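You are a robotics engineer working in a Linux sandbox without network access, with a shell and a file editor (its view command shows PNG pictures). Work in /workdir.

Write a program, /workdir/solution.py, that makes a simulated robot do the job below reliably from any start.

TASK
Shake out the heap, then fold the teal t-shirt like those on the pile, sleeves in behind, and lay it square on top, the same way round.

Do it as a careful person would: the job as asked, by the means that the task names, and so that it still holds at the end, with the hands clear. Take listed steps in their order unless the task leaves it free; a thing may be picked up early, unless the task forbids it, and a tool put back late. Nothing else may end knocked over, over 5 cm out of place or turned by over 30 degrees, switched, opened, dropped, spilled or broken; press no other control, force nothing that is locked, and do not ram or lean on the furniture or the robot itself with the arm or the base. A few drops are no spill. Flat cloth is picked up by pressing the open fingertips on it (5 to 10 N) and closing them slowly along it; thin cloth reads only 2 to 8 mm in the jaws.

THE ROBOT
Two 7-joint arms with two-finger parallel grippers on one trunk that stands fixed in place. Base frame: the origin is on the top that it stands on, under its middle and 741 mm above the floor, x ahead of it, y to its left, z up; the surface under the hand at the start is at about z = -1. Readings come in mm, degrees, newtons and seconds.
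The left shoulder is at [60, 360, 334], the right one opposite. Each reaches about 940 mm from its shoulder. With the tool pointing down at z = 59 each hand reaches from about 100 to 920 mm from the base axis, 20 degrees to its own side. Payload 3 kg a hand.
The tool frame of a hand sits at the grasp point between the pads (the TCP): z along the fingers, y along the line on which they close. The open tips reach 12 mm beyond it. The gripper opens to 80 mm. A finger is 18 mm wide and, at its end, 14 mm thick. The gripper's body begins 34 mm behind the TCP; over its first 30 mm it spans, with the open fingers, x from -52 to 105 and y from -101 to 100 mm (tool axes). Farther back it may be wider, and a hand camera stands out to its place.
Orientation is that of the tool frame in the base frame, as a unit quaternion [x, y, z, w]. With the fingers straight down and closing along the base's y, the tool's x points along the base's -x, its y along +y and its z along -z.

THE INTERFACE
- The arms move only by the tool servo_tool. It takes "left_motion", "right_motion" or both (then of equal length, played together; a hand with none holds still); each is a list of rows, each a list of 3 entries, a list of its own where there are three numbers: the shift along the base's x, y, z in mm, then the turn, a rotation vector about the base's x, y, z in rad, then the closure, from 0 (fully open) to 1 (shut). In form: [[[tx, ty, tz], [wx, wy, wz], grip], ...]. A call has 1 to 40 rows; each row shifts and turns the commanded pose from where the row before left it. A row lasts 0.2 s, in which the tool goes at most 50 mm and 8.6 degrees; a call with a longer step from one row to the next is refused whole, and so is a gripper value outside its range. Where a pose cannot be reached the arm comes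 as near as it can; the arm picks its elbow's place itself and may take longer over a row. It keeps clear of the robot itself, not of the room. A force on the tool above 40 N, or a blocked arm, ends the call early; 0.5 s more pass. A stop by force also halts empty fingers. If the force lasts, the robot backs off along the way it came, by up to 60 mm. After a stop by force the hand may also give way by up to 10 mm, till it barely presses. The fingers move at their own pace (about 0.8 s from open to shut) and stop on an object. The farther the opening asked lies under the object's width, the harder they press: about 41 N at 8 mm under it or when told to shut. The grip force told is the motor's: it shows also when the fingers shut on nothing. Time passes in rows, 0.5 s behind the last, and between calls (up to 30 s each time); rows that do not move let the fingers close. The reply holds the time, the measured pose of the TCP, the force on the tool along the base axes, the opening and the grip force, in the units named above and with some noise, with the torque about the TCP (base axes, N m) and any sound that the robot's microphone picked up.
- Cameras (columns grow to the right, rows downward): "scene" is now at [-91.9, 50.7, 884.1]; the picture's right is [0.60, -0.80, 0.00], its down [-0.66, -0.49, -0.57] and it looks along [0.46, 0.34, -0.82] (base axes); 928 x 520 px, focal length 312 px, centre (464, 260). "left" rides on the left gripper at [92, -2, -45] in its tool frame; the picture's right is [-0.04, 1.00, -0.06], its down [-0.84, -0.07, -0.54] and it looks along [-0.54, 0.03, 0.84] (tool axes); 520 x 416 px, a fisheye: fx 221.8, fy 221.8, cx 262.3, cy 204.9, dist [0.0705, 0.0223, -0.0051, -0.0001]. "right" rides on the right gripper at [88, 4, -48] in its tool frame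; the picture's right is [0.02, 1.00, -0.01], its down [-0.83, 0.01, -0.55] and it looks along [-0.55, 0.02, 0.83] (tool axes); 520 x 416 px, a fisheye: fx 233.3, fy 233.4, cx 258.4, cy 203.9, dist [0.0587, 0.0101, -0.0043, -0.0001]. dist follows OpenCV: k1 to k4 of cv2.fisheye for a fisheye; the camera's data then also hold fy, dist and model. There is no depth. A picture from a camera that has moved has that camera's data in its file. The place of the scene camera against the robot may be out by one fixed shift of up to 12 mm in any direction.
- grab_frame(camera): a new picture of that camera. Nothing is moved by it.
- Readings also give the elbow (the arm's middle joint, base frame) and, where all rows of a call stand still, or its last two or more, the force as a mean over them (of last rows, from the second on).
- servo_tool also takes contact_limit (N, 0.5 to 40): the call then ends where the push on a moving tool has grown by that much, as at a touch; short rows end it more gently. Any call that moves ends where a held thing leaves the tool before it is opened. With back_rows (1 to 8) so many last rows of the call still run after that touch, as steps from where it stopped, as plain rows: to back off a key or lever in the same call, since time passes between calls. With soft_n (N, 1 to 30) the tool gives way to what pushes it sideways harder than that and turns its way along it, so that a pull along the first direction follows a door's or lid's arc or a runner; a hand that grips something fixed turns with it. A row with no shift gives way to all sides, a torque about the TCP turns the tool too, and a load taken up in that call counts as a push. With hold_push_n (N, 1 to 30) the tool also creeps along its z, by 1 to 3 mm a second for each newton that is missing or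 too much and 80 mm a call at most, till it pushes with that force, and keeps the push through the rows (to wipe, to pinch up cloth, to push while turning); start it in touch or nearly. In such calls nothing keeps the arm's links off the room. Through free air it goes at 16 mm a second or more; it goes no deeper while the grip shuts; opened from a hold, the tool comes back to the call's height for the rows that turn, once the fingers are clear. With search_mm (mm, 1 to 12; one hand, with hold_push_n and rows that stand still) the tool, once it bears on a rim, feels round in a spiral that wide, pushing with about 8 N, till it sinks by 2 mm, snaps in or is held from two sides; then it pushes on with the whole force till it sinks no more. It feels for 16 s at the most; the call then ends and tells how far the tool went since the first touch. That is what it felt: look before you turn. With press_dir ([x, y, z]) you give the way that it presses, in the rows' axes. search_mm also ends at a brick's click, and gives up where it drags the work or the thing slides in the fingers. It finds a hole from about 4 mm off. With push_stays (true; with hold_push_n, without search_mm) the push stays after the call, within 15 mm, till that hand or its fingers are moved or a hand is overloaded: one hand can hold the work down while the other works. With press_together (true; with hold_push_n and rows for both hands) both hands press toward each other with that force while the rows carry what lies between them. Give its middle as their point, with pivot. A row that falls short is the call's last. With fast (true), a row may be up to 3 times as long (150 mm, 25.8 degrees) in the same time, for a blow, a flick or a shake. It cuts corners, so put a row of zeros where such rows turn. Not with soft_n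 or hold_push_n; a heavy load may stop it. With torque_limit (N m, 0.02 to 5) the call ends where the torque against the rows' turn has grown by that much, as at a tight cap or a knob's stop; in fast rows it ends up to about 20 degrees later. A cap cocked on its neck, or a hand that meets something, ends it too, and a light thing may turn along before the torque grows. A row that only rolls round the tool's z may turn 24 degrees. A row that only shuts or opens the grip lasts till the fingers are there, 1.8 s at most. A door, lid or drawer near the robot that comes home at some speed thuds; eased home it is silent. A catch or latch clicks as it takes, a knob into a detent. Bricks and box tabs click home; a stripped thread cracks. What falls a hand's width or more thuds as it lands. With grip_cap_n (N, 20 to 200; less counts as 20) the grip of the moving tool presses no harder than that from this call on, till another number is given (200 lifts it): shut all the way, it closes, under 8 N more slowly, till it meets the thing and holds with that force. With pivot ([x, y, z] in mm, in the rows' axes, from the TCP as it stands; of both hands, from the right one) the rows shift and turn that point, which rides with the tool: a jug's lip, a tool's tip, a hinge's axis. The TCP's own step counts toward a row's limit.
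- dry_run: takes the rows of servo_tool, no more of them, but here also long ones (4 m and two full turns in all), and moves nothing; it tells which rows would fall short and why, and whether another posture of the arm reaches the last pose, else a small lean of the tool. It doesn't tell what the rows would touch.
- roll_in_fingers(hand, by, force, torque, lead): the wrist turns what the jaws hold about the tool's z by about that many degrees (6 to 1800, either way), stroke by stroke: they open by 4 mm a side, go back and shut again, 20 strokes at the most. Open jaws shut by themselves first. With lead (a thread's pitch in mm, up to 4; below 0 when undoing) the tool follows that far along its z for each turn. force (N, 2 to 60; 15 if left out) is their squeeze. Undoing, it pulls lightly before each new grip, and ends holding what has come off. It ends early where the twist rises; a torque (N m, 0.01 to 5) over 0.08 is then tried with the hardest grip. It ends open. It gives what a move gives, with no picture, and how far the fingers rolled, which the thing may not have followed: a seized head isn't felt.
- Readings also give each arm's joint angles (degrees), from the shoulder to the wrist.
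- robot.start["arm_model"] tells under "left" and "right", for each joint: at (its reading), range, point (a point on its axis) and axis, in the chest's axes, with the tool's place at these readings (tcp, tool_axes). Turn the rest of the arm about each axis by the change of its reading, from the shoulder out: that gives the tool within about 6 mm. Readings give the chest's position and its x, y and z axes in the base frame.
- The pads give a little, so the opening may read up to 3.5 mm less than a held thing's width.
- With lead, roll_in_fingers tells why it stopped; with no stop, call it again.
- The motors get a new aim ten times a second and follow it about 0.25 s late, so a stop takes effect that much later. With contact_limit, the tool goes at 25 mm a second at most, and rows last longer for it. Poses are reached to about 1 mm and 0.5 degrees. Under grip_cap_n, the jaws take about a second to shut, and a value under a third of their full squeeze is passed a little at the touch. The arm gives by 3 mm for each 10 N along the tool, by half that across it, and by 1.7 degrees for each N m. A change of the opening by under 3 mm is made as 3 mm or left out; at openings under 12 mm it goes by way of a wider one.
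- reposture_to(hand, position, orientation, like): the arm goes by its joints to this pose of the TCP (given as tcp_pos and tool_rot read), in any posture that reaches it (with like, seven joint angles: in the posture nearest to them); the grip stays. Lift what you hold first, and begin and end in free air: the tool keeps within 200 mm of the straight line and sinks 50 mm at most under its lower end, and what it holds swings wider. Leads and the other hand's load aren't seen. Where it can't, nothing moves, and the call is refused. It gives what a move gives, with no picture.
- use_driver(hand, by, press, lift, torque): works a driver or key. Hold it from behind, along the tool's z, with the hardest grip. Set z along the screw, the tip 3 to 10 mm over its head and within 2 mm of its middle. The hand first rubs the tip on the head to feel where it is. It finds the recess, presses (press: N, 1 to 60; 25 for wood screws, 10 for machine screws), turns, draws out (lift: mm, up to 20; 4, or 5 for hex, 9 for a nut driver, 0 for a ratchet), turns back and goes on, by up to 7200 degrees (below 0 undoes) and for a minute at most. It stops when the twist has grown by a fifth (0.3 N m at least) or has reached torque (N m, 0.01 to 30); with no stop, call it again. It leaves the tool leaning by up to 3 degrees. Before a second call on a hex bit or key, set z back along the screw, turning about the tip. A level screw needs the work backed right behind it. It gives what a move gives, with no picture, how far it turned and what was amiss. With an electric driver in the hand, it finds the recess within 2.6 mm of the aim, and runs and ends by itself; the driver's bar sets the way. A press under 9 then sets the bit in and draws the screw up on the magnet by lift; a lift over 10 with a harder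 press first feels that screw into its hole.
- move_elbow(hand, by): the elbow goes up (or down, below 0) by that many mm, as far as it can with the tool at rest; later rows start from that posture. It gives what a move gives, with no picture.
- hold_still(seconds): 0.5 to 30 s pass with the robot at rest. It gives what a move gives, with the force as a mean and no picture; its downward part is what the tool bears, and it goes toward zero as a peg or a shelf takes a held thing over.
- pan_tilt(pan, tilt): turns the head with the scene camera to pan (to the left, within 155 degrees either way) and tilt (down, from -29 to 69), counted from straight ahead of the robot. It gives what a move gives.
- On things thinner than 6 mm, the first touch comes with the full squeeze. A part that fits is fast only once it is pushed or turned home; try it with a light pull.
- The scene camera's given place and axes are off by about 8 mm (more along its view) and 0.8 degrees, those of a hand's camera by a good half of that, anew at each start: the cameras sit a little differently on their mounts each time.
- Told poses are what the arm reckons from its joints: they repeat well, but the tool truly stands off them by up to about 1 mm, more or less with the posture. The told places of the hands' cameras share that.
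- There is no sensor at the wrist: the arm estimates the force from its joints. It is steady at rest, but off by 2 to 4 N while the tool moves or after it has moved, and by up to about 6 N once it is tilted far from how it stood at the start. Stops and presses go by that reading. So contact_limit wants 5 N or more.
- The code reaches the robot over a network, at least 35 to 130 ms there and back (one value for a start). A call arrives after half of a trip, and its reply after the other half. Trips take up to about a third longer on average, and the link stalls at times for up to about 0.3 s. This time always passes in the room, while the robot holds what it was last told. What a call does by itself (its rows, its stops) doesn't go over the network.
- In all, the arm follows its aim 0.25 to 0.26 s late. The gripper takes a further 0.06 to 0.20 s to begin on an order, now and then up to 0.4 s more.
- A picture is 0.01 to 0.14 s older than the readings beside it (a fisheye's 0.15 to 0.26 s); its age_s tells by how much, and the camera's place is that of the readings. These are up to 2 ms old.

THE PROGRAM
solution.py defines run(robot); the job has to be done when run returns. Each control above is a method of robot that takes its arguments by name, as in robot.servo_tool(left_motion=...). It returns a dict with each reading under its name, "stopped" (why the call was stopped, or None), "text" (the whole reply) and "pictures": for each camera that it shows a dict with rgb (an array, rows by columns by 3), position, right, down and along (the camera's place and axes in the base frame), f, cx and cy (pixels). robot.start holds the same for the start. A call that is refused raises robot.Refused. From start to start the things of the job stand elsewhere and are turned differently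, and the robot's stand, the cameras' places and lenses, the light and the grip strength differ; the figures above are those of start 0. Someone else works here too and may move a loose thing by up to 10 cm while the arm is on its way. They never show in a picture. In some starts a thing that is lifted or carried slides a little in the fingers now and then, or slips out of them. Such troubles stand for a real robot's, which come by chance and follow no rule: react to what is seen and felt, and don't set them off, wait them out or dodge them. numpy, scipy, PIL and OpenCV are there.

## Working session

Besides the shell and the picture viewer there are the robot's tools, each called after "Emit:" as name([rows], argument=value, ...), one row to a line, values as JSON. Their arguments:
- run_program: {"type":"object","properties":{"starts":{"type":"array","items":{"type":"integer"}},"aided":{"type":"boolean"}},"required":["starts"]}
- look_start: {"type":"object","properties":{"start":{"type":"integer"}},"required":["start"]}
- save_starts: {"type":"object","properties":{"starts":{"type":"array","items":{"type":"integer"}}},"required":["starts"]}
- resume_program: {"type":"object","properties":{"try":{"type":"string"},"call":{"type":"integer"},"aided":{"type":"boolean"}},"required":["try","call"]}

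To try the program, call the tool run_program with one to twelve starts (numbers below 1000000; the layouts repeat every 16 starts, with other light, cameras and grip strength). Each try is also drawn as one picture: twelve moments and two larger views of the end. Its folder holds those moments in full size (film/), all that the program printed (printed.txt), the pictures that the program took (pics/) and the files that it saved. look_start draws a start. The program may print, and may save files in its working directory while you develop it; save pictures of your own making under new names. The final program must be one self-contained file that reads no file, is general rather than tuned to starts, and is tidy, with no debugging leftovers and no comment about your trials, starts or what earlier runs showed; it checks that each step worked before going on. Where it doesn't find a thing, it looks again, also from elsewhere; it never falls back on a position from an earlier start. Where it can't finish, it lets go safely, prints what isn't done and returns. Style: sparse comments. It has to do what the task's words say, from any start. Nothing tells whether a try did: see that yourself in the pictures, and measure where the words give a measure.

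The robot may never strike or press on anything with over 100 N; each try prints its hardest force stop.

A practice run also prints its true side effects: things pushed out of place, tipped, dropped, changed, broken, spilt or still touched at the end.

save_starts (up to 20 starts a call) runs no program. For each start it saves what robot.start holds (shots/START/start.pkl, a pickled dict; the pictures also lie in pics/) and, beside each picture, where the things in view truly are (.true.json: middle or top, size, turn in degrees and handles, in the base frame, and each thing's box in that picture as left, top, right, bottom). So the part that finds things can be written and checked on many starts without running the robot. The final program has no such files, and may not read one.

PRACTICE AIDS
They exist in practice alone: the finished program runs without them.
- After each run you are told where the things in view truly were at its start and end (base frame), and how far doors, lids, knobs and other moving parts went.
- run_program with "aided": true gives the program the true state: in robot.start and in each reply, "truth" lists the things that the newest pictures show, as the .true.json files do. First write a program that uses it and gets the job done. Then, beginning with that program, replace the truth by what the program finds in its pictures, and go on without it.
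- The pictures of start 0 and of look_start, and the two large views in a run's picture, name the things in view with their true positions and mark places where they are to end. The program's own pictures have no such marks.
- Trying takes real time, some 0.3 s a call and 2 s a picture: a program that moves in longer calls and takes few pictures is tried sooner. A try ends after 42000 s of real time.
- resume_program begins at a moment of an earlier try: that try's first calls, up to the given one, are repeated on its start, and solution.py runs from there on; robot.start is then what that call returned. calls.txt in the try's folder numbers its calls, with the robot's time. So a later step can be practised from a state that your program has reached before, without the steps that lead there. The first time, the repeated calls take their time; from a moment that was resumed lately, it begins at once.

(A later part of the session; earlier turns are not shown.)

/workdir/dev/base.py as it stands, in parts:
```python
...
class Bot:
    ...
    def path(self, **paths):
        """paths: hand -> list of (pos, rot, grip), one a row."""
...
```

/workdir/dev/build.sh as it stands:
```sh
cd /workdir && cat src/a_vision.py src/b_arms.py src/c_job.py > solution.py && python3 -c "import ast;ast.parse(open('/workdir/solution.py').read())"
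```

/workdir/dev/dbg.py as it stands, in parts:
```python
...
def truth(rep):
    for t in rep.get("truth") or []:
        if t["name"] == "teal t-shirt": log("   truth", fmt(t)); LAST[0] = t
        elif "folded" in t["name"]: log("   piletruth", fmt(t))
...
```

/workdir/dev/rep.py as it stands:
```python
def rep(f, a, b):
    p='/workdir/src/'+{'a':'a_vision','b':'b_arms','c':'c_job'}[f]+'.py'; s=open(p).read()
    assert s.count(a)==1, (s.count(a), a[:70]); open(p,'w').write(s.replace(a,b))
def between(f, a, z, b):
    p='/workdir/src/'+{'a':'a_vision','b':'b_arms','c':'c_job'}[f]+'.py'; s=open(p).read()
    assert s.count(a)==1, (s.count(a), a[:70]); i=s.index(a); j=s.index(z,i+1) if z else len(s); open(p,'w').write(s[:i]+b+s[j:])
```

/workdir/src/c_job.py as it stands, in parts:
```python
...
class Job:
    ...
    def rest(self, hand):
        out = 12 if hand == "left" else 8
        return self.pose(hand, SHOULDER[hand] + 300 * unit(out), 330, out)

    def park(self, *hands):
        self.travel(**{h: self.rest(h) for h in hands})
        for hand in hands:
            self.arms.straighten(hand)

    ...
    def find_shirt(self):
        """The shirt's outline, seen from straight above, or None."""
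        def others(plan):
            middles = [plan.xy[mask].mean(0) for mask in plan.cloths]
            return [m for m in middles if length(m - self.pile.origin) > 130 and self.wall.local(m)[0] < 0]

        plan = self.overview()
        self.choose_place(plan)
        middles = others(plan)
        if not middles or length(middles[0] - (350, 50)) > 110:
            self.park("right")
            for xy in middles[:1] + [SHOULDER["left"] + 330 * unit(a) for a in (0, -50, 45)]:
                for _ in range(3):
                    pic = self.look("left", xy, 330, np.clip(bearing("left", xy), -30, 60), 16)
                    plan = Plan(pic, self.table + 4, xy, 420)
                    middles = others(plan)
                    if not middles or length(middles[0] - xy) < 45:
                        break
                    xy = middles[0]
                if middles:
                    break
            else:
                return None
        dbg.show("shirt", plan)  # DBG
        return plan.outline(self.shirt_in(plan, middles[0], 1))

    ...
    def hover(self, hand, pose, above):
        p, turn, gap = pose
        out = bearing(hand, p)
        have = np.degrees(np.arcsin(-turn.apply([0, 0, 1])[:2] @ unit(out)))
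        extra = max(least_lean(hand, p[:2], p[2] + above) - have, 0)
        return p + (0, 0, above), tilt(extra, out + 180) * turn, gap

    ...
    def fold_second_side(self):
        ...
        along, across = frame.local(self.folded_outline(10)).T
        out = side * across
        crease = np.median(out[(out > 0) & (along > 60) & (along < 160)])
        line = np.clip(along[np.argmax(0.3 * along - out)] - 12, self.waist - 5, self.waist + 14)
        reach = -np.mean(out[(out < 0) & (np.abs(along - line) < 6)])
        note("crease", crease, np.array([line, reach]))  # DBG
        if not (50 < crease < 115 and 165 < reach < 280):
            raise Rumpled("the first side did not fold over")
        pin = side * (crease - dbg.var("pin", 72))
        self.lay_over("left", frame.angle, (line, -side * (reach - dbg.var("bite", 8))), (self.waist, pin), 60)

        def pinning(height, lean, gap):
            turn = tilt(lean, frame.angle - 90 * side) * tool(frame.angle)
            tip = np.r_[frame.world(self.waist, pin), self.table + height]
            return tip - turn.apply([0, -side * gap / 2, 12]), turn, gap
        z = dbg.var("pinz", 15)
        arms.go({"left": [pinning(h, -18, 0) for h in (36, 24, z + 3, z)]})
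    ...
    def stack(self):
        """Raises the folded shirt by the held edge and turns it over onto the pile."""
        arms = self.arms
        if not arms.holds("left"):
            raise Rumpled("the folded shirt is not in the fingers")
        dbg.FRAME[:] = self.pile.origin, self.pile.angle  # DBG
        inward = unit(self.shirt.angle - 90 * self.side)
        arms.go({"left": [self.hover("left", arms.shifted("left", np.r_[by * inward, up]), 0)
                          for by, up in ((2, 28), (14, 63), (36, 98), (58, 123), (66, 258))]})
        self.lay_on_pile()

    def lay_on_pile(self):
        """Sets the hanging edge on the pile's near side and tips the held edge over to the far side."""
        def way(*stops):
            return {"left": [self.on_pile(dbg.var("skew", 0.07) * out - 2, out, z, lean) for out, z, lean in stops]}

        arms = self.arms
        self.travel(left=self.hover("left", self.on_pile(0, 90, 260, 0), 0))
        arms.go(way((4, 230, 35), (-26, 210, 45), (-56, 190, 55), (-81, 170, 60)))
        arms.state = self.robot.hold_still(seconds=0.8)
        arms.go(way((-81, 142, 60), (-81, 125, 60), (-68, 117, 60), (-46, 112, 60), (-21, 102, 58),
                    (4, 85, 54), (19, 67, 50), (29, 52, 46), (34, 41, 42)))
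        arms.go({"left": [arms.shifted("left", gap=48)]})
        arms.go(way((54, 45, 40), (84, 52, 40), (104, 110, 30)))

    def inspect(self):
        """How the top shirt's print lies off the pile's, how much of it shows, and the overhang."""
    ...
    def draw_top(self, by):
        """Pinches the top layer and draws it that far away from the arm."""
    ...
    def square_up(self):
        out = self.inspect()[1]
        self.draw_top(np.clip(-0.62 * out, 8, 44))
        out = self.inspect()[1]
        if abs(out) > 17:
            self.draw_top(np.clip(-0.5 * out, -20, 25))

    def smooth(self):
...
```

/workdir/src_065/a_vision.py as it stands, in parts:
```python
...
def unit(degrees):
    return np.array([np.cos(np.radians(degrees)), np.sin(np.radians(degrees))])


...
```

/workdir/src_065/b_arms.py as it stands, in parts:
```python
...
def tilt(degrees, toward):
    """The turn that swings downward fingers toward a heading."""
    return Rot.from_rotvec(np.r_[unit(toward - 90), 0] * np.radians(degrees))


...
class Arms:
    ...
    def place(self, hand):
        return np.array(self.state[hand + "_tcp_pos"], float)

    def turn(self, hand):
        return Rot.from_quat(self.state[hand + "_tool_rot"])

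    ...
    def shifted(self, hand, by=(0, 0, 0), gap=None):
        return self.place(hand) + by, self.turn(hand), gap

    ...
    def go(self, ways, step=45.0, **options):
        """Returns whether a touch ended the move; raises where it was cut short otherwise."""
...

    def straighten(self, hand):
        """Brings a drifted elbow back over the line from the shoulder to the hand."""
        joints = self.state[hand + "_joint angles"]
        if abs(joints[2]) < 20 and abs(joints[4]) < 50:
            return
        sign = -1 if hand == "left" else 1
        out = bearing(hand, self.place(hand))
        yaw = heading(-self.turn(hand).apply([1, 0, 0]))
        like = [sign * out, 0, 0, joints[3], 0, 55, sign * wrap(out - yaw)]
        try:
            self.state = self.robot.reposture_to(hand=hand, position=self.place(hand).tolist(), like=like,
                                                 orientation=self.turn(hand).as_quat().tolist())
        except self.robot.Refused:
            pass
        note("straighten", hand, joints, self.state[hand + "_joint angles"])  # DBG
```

Emit:
run_program(starts=[14,30,46,62], aided=true)

```text
start 14: the program ran to its end; ended at 85 s after 31 calls; force stops 0; side effects: none; picture: runs/076_start14/film.png
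truly, at the start (base frame, mm): teal t-shirt middle [290.0, 431.0, 22.0], its own corners (two of the hem, then the upper outer ends) [[212.0, 418.0, -8.0], [283.0, 434.0, -8.0], [351.0, 339.0, -9.0], [227.0, 501.0, -9.0]], the middle of its top edge [376.0, 419.0, -5.0], 20% lying open; centre cap middle [237.0, 627.0, 9.0], turned 98.0 degrees; clock movement middle [299.0, 711.0, 22.0], turned -82.0 degrees; hour hand middle [189.0, 606.0, 7.0], turned -172.0 degrees; dial nut middle [229.0, 686.0, 8.0], turned 98.0 degrees; yellow towel middle [434.0, -309.0, 14.0], its own corners [[331.0, -285.0, 12.0], [406.0, -377.0, -9.0], [529.0, -280.0, -9.0], [364.0, -252.0, -9.0]], 19% lying open; hour marker middle [151.0, 544.0, 6.0], turned 98.0 degrees; clock parts board middle [213.0, 654.0, -1.0], turned -82.0 degrees; quarter marker middle [146.0, 584.0, 6.0], turned 98.0 degrees; hour marker middle [140.0, 624.0, 6.0], turned 98.0 degrees
truly, at the end (base frame, mm): teal t-shirt middle [290.0, 431.0, 22.0], its own corners (two of the hem, then the upper outer ends) [[212.0, 418.0, -8.0], [283.0, 434.0, -8.0], [351.0, 339.0, -9.0], [227.0, 501.0, -9.0]], the middle of its top edge [376.0, 419.0, -5.0], 20% lying open; yellow towel middle [434.0, -309.0, 14.0], its own corners [[331.0, -285.0, 12.0], [406.0, -377.0, -9.0], [529.0, -280.0, -9.0], [364.0, -252.0, -9.0]], 19% lying open; centre cap middle [237.0, 627.0, 9.0], turned 98.0 degrees; hour marker middle [151.0, 544.0, 6.0], turned 98.0 degrees; hour hand middle [189.0, 606.0, 7.0], turned -172.0 degrees; quarter marker middle [146.0, 584.0, 6.0], turned 98.0 degrees; dial nut middle [229.0, 686.0, 8.0], turned 98.0 degrees; hour marker middle [140.0, 624.0, 6.0], turned 98.0 degrees; clock parts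 board middle [213.0, 654.0, -1.0], turned -82.0 degrees; clock movement middle [299.0, 711.0, 22.0], turned -82.0 degrees

start 30: the program ran to its end; ended at 72 s after 28 calls; force stops 0; side effects: none; picture: runs/076_start30/film.png
truly, at the start (base frame, mm): teal t-shirt middle [291.0, 431.0, 22.0], its own corners (two of the hem, then the upper outer ends) [[213.0, 418.0, -8.0], [284.0, 434.0, -8.0], [351.0, 339.0, -9.0], [227.0, 501.0, -9.0]], the middle of its top edge [376.0, 418.0, -5.0], 20% lying open; centre cap middle [237.0, 626.0, 9.0], turned 98.0 degrees; hour marker middle [151.0, 544.0, 6.0], turned 98.0 degrees; hour hand middle [189.0, 606.0, 7.0], turned -172.0 degrees; quarter marker middle [146.0, 584.0, 6.0], turned 98.0 degrees; hour marker middle [109.0, 539.0, 6.0], turned 98.0 degrees; hour marker middle [140.0, 624.0, 6.0], turned 98.0 degrees; quarter marker middle [104.0, 578.0, 6.0], turned 98.0 degrees; dial nut middle [229.0, 686.0, 8.0], turned 98.0 degrees; clock parts board middle [213.0, 654.0, -1.0], turned -82.0 degrees; clock movement middle [299.0, 711.0, 22.0], turned -82.0 degrees; hour marker middle [99.0, 618.0, 6.0], turned 98.0 degrees; hour marker middle [135.0, 663.0, 6.0], turned 98.0 degrees; hour marker middle [93.0, 658.0, 6.0], turned 98.0 degrees
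truly, at the end (base frame, mm): teal t-shirt middle [291.0, 431.0, 22.0], its own corners (two of the hem, then the upper outer ends) [[213.0, 418.0, -8.0], [284.0, 434.0, -8.0], [351.0, 339.0, -9.0], [227.0, 501.0, -9.0]], the middle of its top edge [376.0, 418.0, -5.0], 20% lying open; yellow towel middle [434.0, -310.0, 14.0], its own corners [[331.0, -285.0, 12.0], [406.0, -377.0, -9.0], [529.0, -280.0, -9.0], [364.0, -252.0, -9.0]], 19% lying open; centre cap middle [237.0, 626.0, 9.0], turned 98.0 degrees; hour marker middle [151.0, 544.0, 6.0], turned 98.0 degrees; hour hand middle [189.0, 606.0, 7.0], turned -172.0 degrees; quarter marker middle [146.0, 584.0, 6.0], turned 98.0 degrees; hour marker middle [109.0, 539.0, 6.0], turned 98.0 degrees; dial nut middle [229.0, 686.0, 8.0], turned 98.0 degrees; hour marker middle [140.0, 624.0, 6.0], turned 98.0 degrees; quarter marker middle [104.0, 578.0, 6.0], turned 98.0 degrees; clock parts board middle [213.0, 654.0, -1.0], turned -82.0 degrees; clock movement middle [299.0, 711.0, 22.0], turned -82.0 degrees

start 46: the program ran to its end; ended at 82 s after 34 calls; force stops 0; side effects: none; picture: runs/076_start46/film.png
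truly, at the start (base frame, mm): teal t-shirt middle [291.0, 431.0, 22.0], its own corners (two of the hem, then the upper outer ends) [[213.0, 418.0, -8.0], [284.0, 434.0, -8.0], [351.0, 339.0, -9.0], [227.0, 501.0, -9.0]], the middle of its top edge [376.0, 418.0, -5.0], 20% lying open; centre cap middle [237.0, 626.0, 9.0], turned 98.0 degrees; hour marker middle [151.0, 544.0, 6.0], turned 98.0 degrees; hour hand middle [189.0, 606.0, 7.0], turned -172.0 degrees; clock movement middle [299.0, 711.0, 22.0], turned -82.0 degrees; quarter marker middle [146.0, 584.0, 6.0], turned 98.0 degrees; dial nut middle [229.0, 686.0, 8.0], turned 98.0 degrees; clock parts board middle [213.0, 654.0, -1.0], turned -82.0 degrees; hour marker middle [140.0, 624.0, 6.0], turned 98.0 degrees; hour marker middle [135.0, 663.0, 6.0], turned 98.0 degrees
truly, at the end (base frame, mm): teal t-shirt middle [291.0, 431.0, 22.0], its own corners (two of the hem, then the upper outer ends) [[213.0, 418.0, -8.0], [284.0, 434.0, -8.0], [351.0, 339.0, -9.0], [227.0, 501.0, -9.0]], the middle of its top edge [376.0, 418.0, -5.0], 20% lying open; yellow towel middle [434.0, -310.0, 14.0], its own corners [[331.0, -285.0, 12.0], [406.0, -377.0, -9.0], [529.0, -280.0, -9.0], [364.0, -252.0, -9.0]], 19% lying open; centre cap middle [237.0, 626.0, 9.0], turned 98.0 degrees; hour marker middle [151.0, 544.0, 6.0], turned 98.0 degrees; hour hand middle [189.0, 606.0, 7.0], turned -172.0 degrees; quarter marker middle [146.0, 584.0, 6.0], turned 98.0 degrees; dial nut middle [229.0, 686.0, 8.0], turned 98.0 degrees; hour marker middle [140.0, 624.0, 6.0], turned 98.0 degrees; clock parts board middle [213.0, 654.0, -1.0], turned -82.0 degrees; clock movement middle [299.0, 711.0, 22.0], turned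 -82.0 degrees

start 62: the program ran to its end; ended at 79 s after 28 calls; force stops 0; side effects: none; picture: runs/076_start62/film.png
truly, at the start (base frame, mm): teal t-shirt middle [290.0, 431.0, 22.0], its own corners (two of the hem, then the upper outer ends) [[212.0, 418.0, -8.0], [283.0, 434.0, -8.0], [351.0, 339.0, -9.0], [227.0, 501.0, -9.0]], the middle of its top edge [376.0, 419.0, -5.0], 20% lying open; centre cap middle [237.0, 627.0, 9.0], turned 98.0 degrees; hour hand middle [189.0, 606.0, 7.0], turned -172.0 degrees; hour marker middle [151.0, 544.0, 6.0], turned 98.0 degrees; quarter marker middle [146.0, 584.0, 6.0], turned 98.0 degrees; clock movement middle [299.0, 711.0, 22.0], turned -82.0 degrees; dial nut middle [229.0, 686.0, 8.0], turned 98.0 degrees; clock parts board middle [213.0, 654.0, -1.0], turned -82.0 degrees; hour marker middle [109.0, 539.0, 6.0], turned 98.0 degrees; hour marker middle [140.0, 624.0, 6.0], turned 98.0 degrees; quarter marker middle [104.0, 578.0, 6.0], turned 98.0 degrees; hour marker middle [135.0, 663.0, 6.0], turned 98.0 degrees; hour marker middle [99.0, 618.0, 6.0], turned 98.0 degrees; rubber washer middle [221.0, 745.0, 6.0], turned 98.0 degrees; minute hand middle [174.0, 718.0, 7.0], turned -172.0 degrees; quarter marker middle [129.0, 703.0, 6.0], turned 98.0 degrees
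truly, at the end (base frame, mm): teal t-shirt middle [290.0, 431.0, 22.0], its own corners (two of the hem, then the upper outer ends) [[212.0, 418.0, -8.0], [283.0, 434.0, -8.0], [351.0, 339.0, -9.0], [227.0, 501.0, -9.0]], the middle of its top edge [376.0, 419.0, -5.0], 20% lying open; yellow towel middle [434.0, -309.0, 14.0], its own corners [[331.0, -285.0, 12.0], [406.0, -377.0, -9.0], [529.0, -280.0, -9.0], [364.0, -252.0, -9.0]], 19% lying open; centre cap middle [237.0, 627.0, 9.0], turned 98.0 degrees; hour marker middle [151.0, 544.0, 6.0], turned 98.0 degrees; hour hand middle [189.0, 606.0, 7.0], turned -172.0 degrees; quarter marker middle [146.0, 584.0, 6.0], turned 98.0 degrees; hour marker middle [109.0, 539.0, 6.0], turned 98.0 degrees; dial nut middle [229.0, 686.0, 8.0], turned 98.0 degrees; hour marker middle [140.0, 624.0, 6.0], turned 98.0 degrees; quarter marker middle [104.0, 578.0, 6.0], turned 98.0 degrees; clock parts board middle [213.0, 654.0, -1.0], turned -82.0 degrees; clock movement middle [299.0, 711.0, 22.0], turned -82.0 degrees
```

```bash
cd /workdir; for s in 14 30 46 62; do echo == $s; grep -v "park\|travel" runs/076_start$s/log.txt | sed -E 's/.*(l\[[^]]*\]).*(q\[.*)/\1 \2/' | cut -c1-130 | paste -sd' ' | sed 's/l\[3[0-9][0-9], [0-9]*, 3[0-9]\]/\n&/g'; done
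```

```text
== 14
l[365, 143, 63] q[5, 11, 25, 159, -21, 12, -136]  
l[365, 139, 34] q[20, 18, 16, 148, -36, 32, -104]  l[360, 184, 29] q[3, 19, 14, 162, -39, -3, -119]  l[362, 171, 91] q[-53, 9, 76, 166, -19, 9, -132]  l[367, 125, 153] q[-81, 19, 110, 160, -30, 25, -118]  l[367, 119, 286] q[-94, 40, 131, 153, -31, 54, -113]      [-119.1, 29.2, 155.0, 154.3, -8.9, 47.9, -130.0] straighten left [-139.6, 65.2, 137.5, 155.7, -38.0, 83.8, 36.6] [-11.9, -47.0, -0.3, 158.6, -0.1, 68.6, 0.2] l[355, 172, 62] q[15, 8, 14, 164, -10, 9, -159]  
l[356, 169, 35] q[39, 15, -4, 154, -37, 25, -116]  l[360, 212, 29] q[-4, 17, 18, 165, -26, -3, -146]  l[358, 198, 91] q[-69, 8, 90, 168, -13, 10, -154]  l[354, 154, 152] q[-95, 20, 120, 165, -26, 26, -136]  l[352, 145, 286] q[-104, 42, 138, 157, -26, 55, -130]      [-123.2, 34.4, 156.9, 157.7, -9.1, 51.1, -143.6] straighten left [-140.0, 65.0, 137.8, 155.9, -38.0, 83.6, 35.8] [-11.8, -47.6, -0.1, 159.0, -0.4, 68.4, 0.1] l[359, 70, 63] q[16, 15, 23, 152, -22, 15, -132]  
l[360, 66, 34] q[30, 23, 15, 140, -32, 36, -106]  l[360, 111, 29] q[12, 21, 18, 156, -31, 0, -122]  l[360, 97, 92] q[-14, 10, 50, 159, -8, 11, -137]  l[360, 53, 152] q[-22, -4, 69, 153, 21, 25, -151]  l[360, 45, 286] q[-8, -29, 51, 145, 35, 54, -161]      [6.8, -23.0, 37.7, 146.3, 24.6, 49.9, -153.3] straighten left [-50.5, -56.2, 33.1, 157.3, 27.7, 75.6, -25.6] [-11.9, -47.4, 0.0, 159.1, -0.3, 68.1, 0.6]
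== 30
l[364, 143, 63] q[9, 11, 22, 159, -19, 11, -137]  
l[366, 139, 34] q[27, 18, 10, 148, -33, 30, -106]  l[360, 183, 28] q[6, 18, 13, 163, -31, -4, -124]  l[362, 170, 92] q[-19, 2, 50, 164, -6, 16, -138]  l[367, 126, 152] q[-15, -6, 56, 152, -7, 41, -127]  l[368, 117, 285] q[-5, -26, 45, 144, 9, 65, -143]  straighten left [-53.1, -57.4, 34.9, 156.8, 29.5, 77.2, -27.5] [-11.6, -47.0, -0.3, 158.5, -0.4, 68.9, 0.8] l[356, 171, 63] q[15, 8, 15, 164, -10, 9, -159]  
l[355, 169, 34] q[39, 15, -5, 154, -38, 24, -115]  l[360, 212, 29] q[-5, 17, 20, 165, -24, -3, -148]  l[359, 198, 92] q[-34, -2, 64, 167, 7, 14, -162]  l[355, 154, 153] q[-24, -20, 68, 159, 14, 37, -156]  l[353, 146, 287] q[-10, -38, 48, 150, 18, 64, -164]  straighten left [-64.2, -64.8, 42.0, 155.8, 38.3, 83.5, -36.4] [-11.9, -47.3, -0.4, 158.9, 0.5, 68.2, -0.5] l[360, 70, 64] q[15, 15, 24, 152, -21, 16, -133]  
l[360, 66, 34] q[31, 23, 15, 140, -33, 36, -105]  l[360, 112, 29] q[10, 21, 19, 156, -30, 0, -123]  l[360, 97, 92] q[-2, 8, 40, 156, -16, 18, -128]  l[361, 54, 152] q[3, 4, 44, 144, -16, 44, -120]  l[360, 45, 287] q[6, -15, 42, 136, 1, 64, -134]  straighten left [-42.6, -52.2, 26.9, 157.6, 22.1, 72.8, -20.6] [-11.8, -46.8, -0.3, 158.7, 0.1, 68.0, -0.2]
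== 46
l[365, 144, 63] q[5, 11, 25, 159, -22, 11, -135]  
l[365, 138, 35] q[21, 18, 16, 148, -36, 32, -105]  l[361, 184, 29] q[3, 19, 13, 162, -40, -4, -118]  l[362, 170, 91] q[-51, 9, 75, 166, -16, 9, -133]      [-29.9, 3.0, 62.9, 165.5, 17.2, 9.1, -157.2] l[366, 126, 152] q[-19, -15, 62, 160, 41, 28, -168]      [-9.0, -11.8, 50.3, 160.3, 33.6, 25.6, -162.7] l[368, 119, 287] q[-2, -34, 38, 153, 32, 54, -160]  straighten left [-59.8, -61.8, 39.7, 156.4, 35.0, 80.7, -32.7] [-11.7, -47.2, -0.3, 158.9, 0.1, 68.2, 0.0] l[355, 172, 62] q[15, 8, 14, 164, -10, 9, -158]  
l[355, 167, 35] q[40, 15, -5, 154, -38, 25, -115]  l[360, 213, 28] q[-5, 17, 20, 165, -24, -3, -149]  l[358, 199, 91] q[-70, 9, 90, 168, -10, 10, -156]      [-69.3, 9.0, 89.7, 168.1, -10.5, 10.0, -155.5] l[355, 156, 152] q[-96, 20, 121, 165, -26, 26, -136]      [-102.3, 17.6, 129.0, 165.2, -18.0, 24.6, -142.1] l[353, 147, 287] q[-110, 39, 144, 157, -21, 54, -135]  straighten left [-139.6, 65.1, 137.6, 155.9, -38.3, 83.6, 36.6] [-11.7, -47.2, -0.1, 158.8, -0.3, 68.4, 0.3] l[360, 71, 63] q[15, 15, 24, 152, -22, 15, -132]  
l[360, 66, 35] q[32, 22, 13, 140, -32, 36, -106]  l[360, 110, 28] q[11, 21, 19, 156, -29, 0, -123]  l[360, 97, 91] q[-15, 10, 50, 159, -10, 11, -136]      [-14.7, 10.2, 50.5, 158.6, -9.7, 11.1, -135.6] l[360, 53, 151] q[-27, -5, 74, 153, 24, 25, -154]      [-26.9, -4.9, 74.3, 153.2, 23.8, 24.8, -153.9] l[360, 45, 286] q[-9, -30, 52, 145, 36, 55, -162]  straighten left [-63.7, -64.3, 41.8, 155.7, 37.4, 83.3, -35.3] [-11.7, -47.2, -0.3, 158.5, 0.0, 68.8, 0.2]
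== 62
l[365, 144, 63] q[-5, 12, 34, 158, -30, 14, -129]  
l[365, 141, 34] q[8, 18, 22, 152, -42, 21, -103]  l[359, 184, 29] q[2, 19, 13, 160, -51, -3, -109]  l[361, 170, 92] q[-55, 11, 76, 165, -27, 10, -127]  l[366, 126, 152] q[-80, 21, 107, 160, -35, 25, -114]  l[367, 119, 287] q[-92, 42, 129, 153, -33, 55, -111]  straighten left [-139.0, 65.4, 137.0, 155.7, -38.3, 83.9, 36.5] [-11.9, -47.1, -0.2, 158.8, 0.2, 68.4, -0.2] l[356, 172, 62] q[15, 8, 14, 164, -10, 8, -158]  
l[356, 170, 35] q[35, 14, -5, 158, -31, 13, -125]  l[360, 212, 29] q[-6, 18, 22, 165, -20, -2, -151]  l[359, 199, 91] q[-70, 7, 92, 168, -3, 10, -160]  l[353, 154, 153] q[-99, 19, 125, 165, -22, 25, -139]  l[353, 146, 286] q[-107, 40, 140, 157, -23, 54, -133]  straighten left [-139.5, 64.5, 137.5, 155.6, -38.1, 83.5, 36.1] [-12.1, -46.9, 0.3, 158.6, -0.3, 68.3, 0.3] l[360, 70, 62] q[15, 15, 24, 152, -22, 15, -132]  
l[360, 69, 35] q[26, 21, 15, 146, -31, 23, -110]  l[360, 110, 28] q[11, 21, 19, 156, -30, 0, -122]  l[360, 97, 92] q[-15, 10, 51, 159, -10, 11, -135]  l[361, 52, 151] q[-22, -4, 69, 153, 20, 24, -151]  l[360, 45, 287] q[-8, -30, 51, 145, 35, 54, -161]  straighten left [-62.7, -63.9, 41.5, 156.2, 37.3, 82.4, -35.1] [-11.8, -47.4, -0.2, 159.1, 0.2, 67.9, -0.2]
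```

```bash
cd /workdir; cp -r src src_066; python3 - <<'EOF'
import sys; sys.path.insert(0,'dev')
from rep import *
rep('c','out = 12 if hand == "left" else 8','out = 12 if hand == "left" else -15')
rep('c','''        arms.go({"left": [self.hover("left", arms.shifted("left", np.r_[by * inward, up]), 0)
                          for by, up in ((2, 28), (14, 63), (36, 98), (58, 123), (66, 258))]})
''','''        arms.go({"left": [(arms.place("left") + np.r_[by * unit(inward), up], tilt(-lean, inward) * arms.turn("left"), None)
                          for by, up, lean in ((2, 28, 4), (14, 63, 12), (36, 98, 19), (58, 123, 22), (90, 258, 22))]})
        arms.straighten("left", 80)
''')
rep('c','''        inward = unit(self.shirt.angle - 90 * self.side)
''','''        self.park("right")
        inward = self.shirt.angle - 90 * self.side
''')
rep('b','def straighten(self, hand):','def straighten(self, hand, twist=20):')
rep('b','if abs(joints[2]) < 20 and abs(joints[4]) < 50:','if abs(joints[2]) < twist and abs(joints[4]) < twist + 30:')
rep('c','''                    (4, 85, 54), (19, 67, 50), (29, 52, 46), (34, 41, 42)))
        arms.go({"left": [arms.shifted("left", gap=48)]})
        arms.go(way((54, 45, 40), (84, 52, 40), (104, 110, 30)))
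''','''                    (6, 85, 52), (23, 66, 45)))
        arms.go({"left": [arms.shifted("left", gap=40)]})
        dbg.truth(arms.state)  # DBG
        arms.go(way((135, 150, 45)), step=149, fast=True)  # a slow finger would drag the edge along
''')
rep('c','''        out = self.inspect()[1]
        self.draw_top(np.clip(-0.62 * out, 8, 44))
        out = self.inspect()[1]
        if abs(out) > 17:
            self.draw_top(np.clip(-0.5 * out, -20, 25))
''','''        for limit in (11, 17, 24):
            out = self.inspect()[1]
            if abs(out) < limit:
                return
            self.draw_top(np.clip(-0.62 * out, -44, 44))
''')
rep('c','dbg.var("pin", 72)','dbg.var("pin", 80)')
EOF
echo '{"setbacks":[1],"near":[14,14,10],"pin":[80,74]}' > dev/vars.json; bash dev/build.sh
```

```text
(no output)
```

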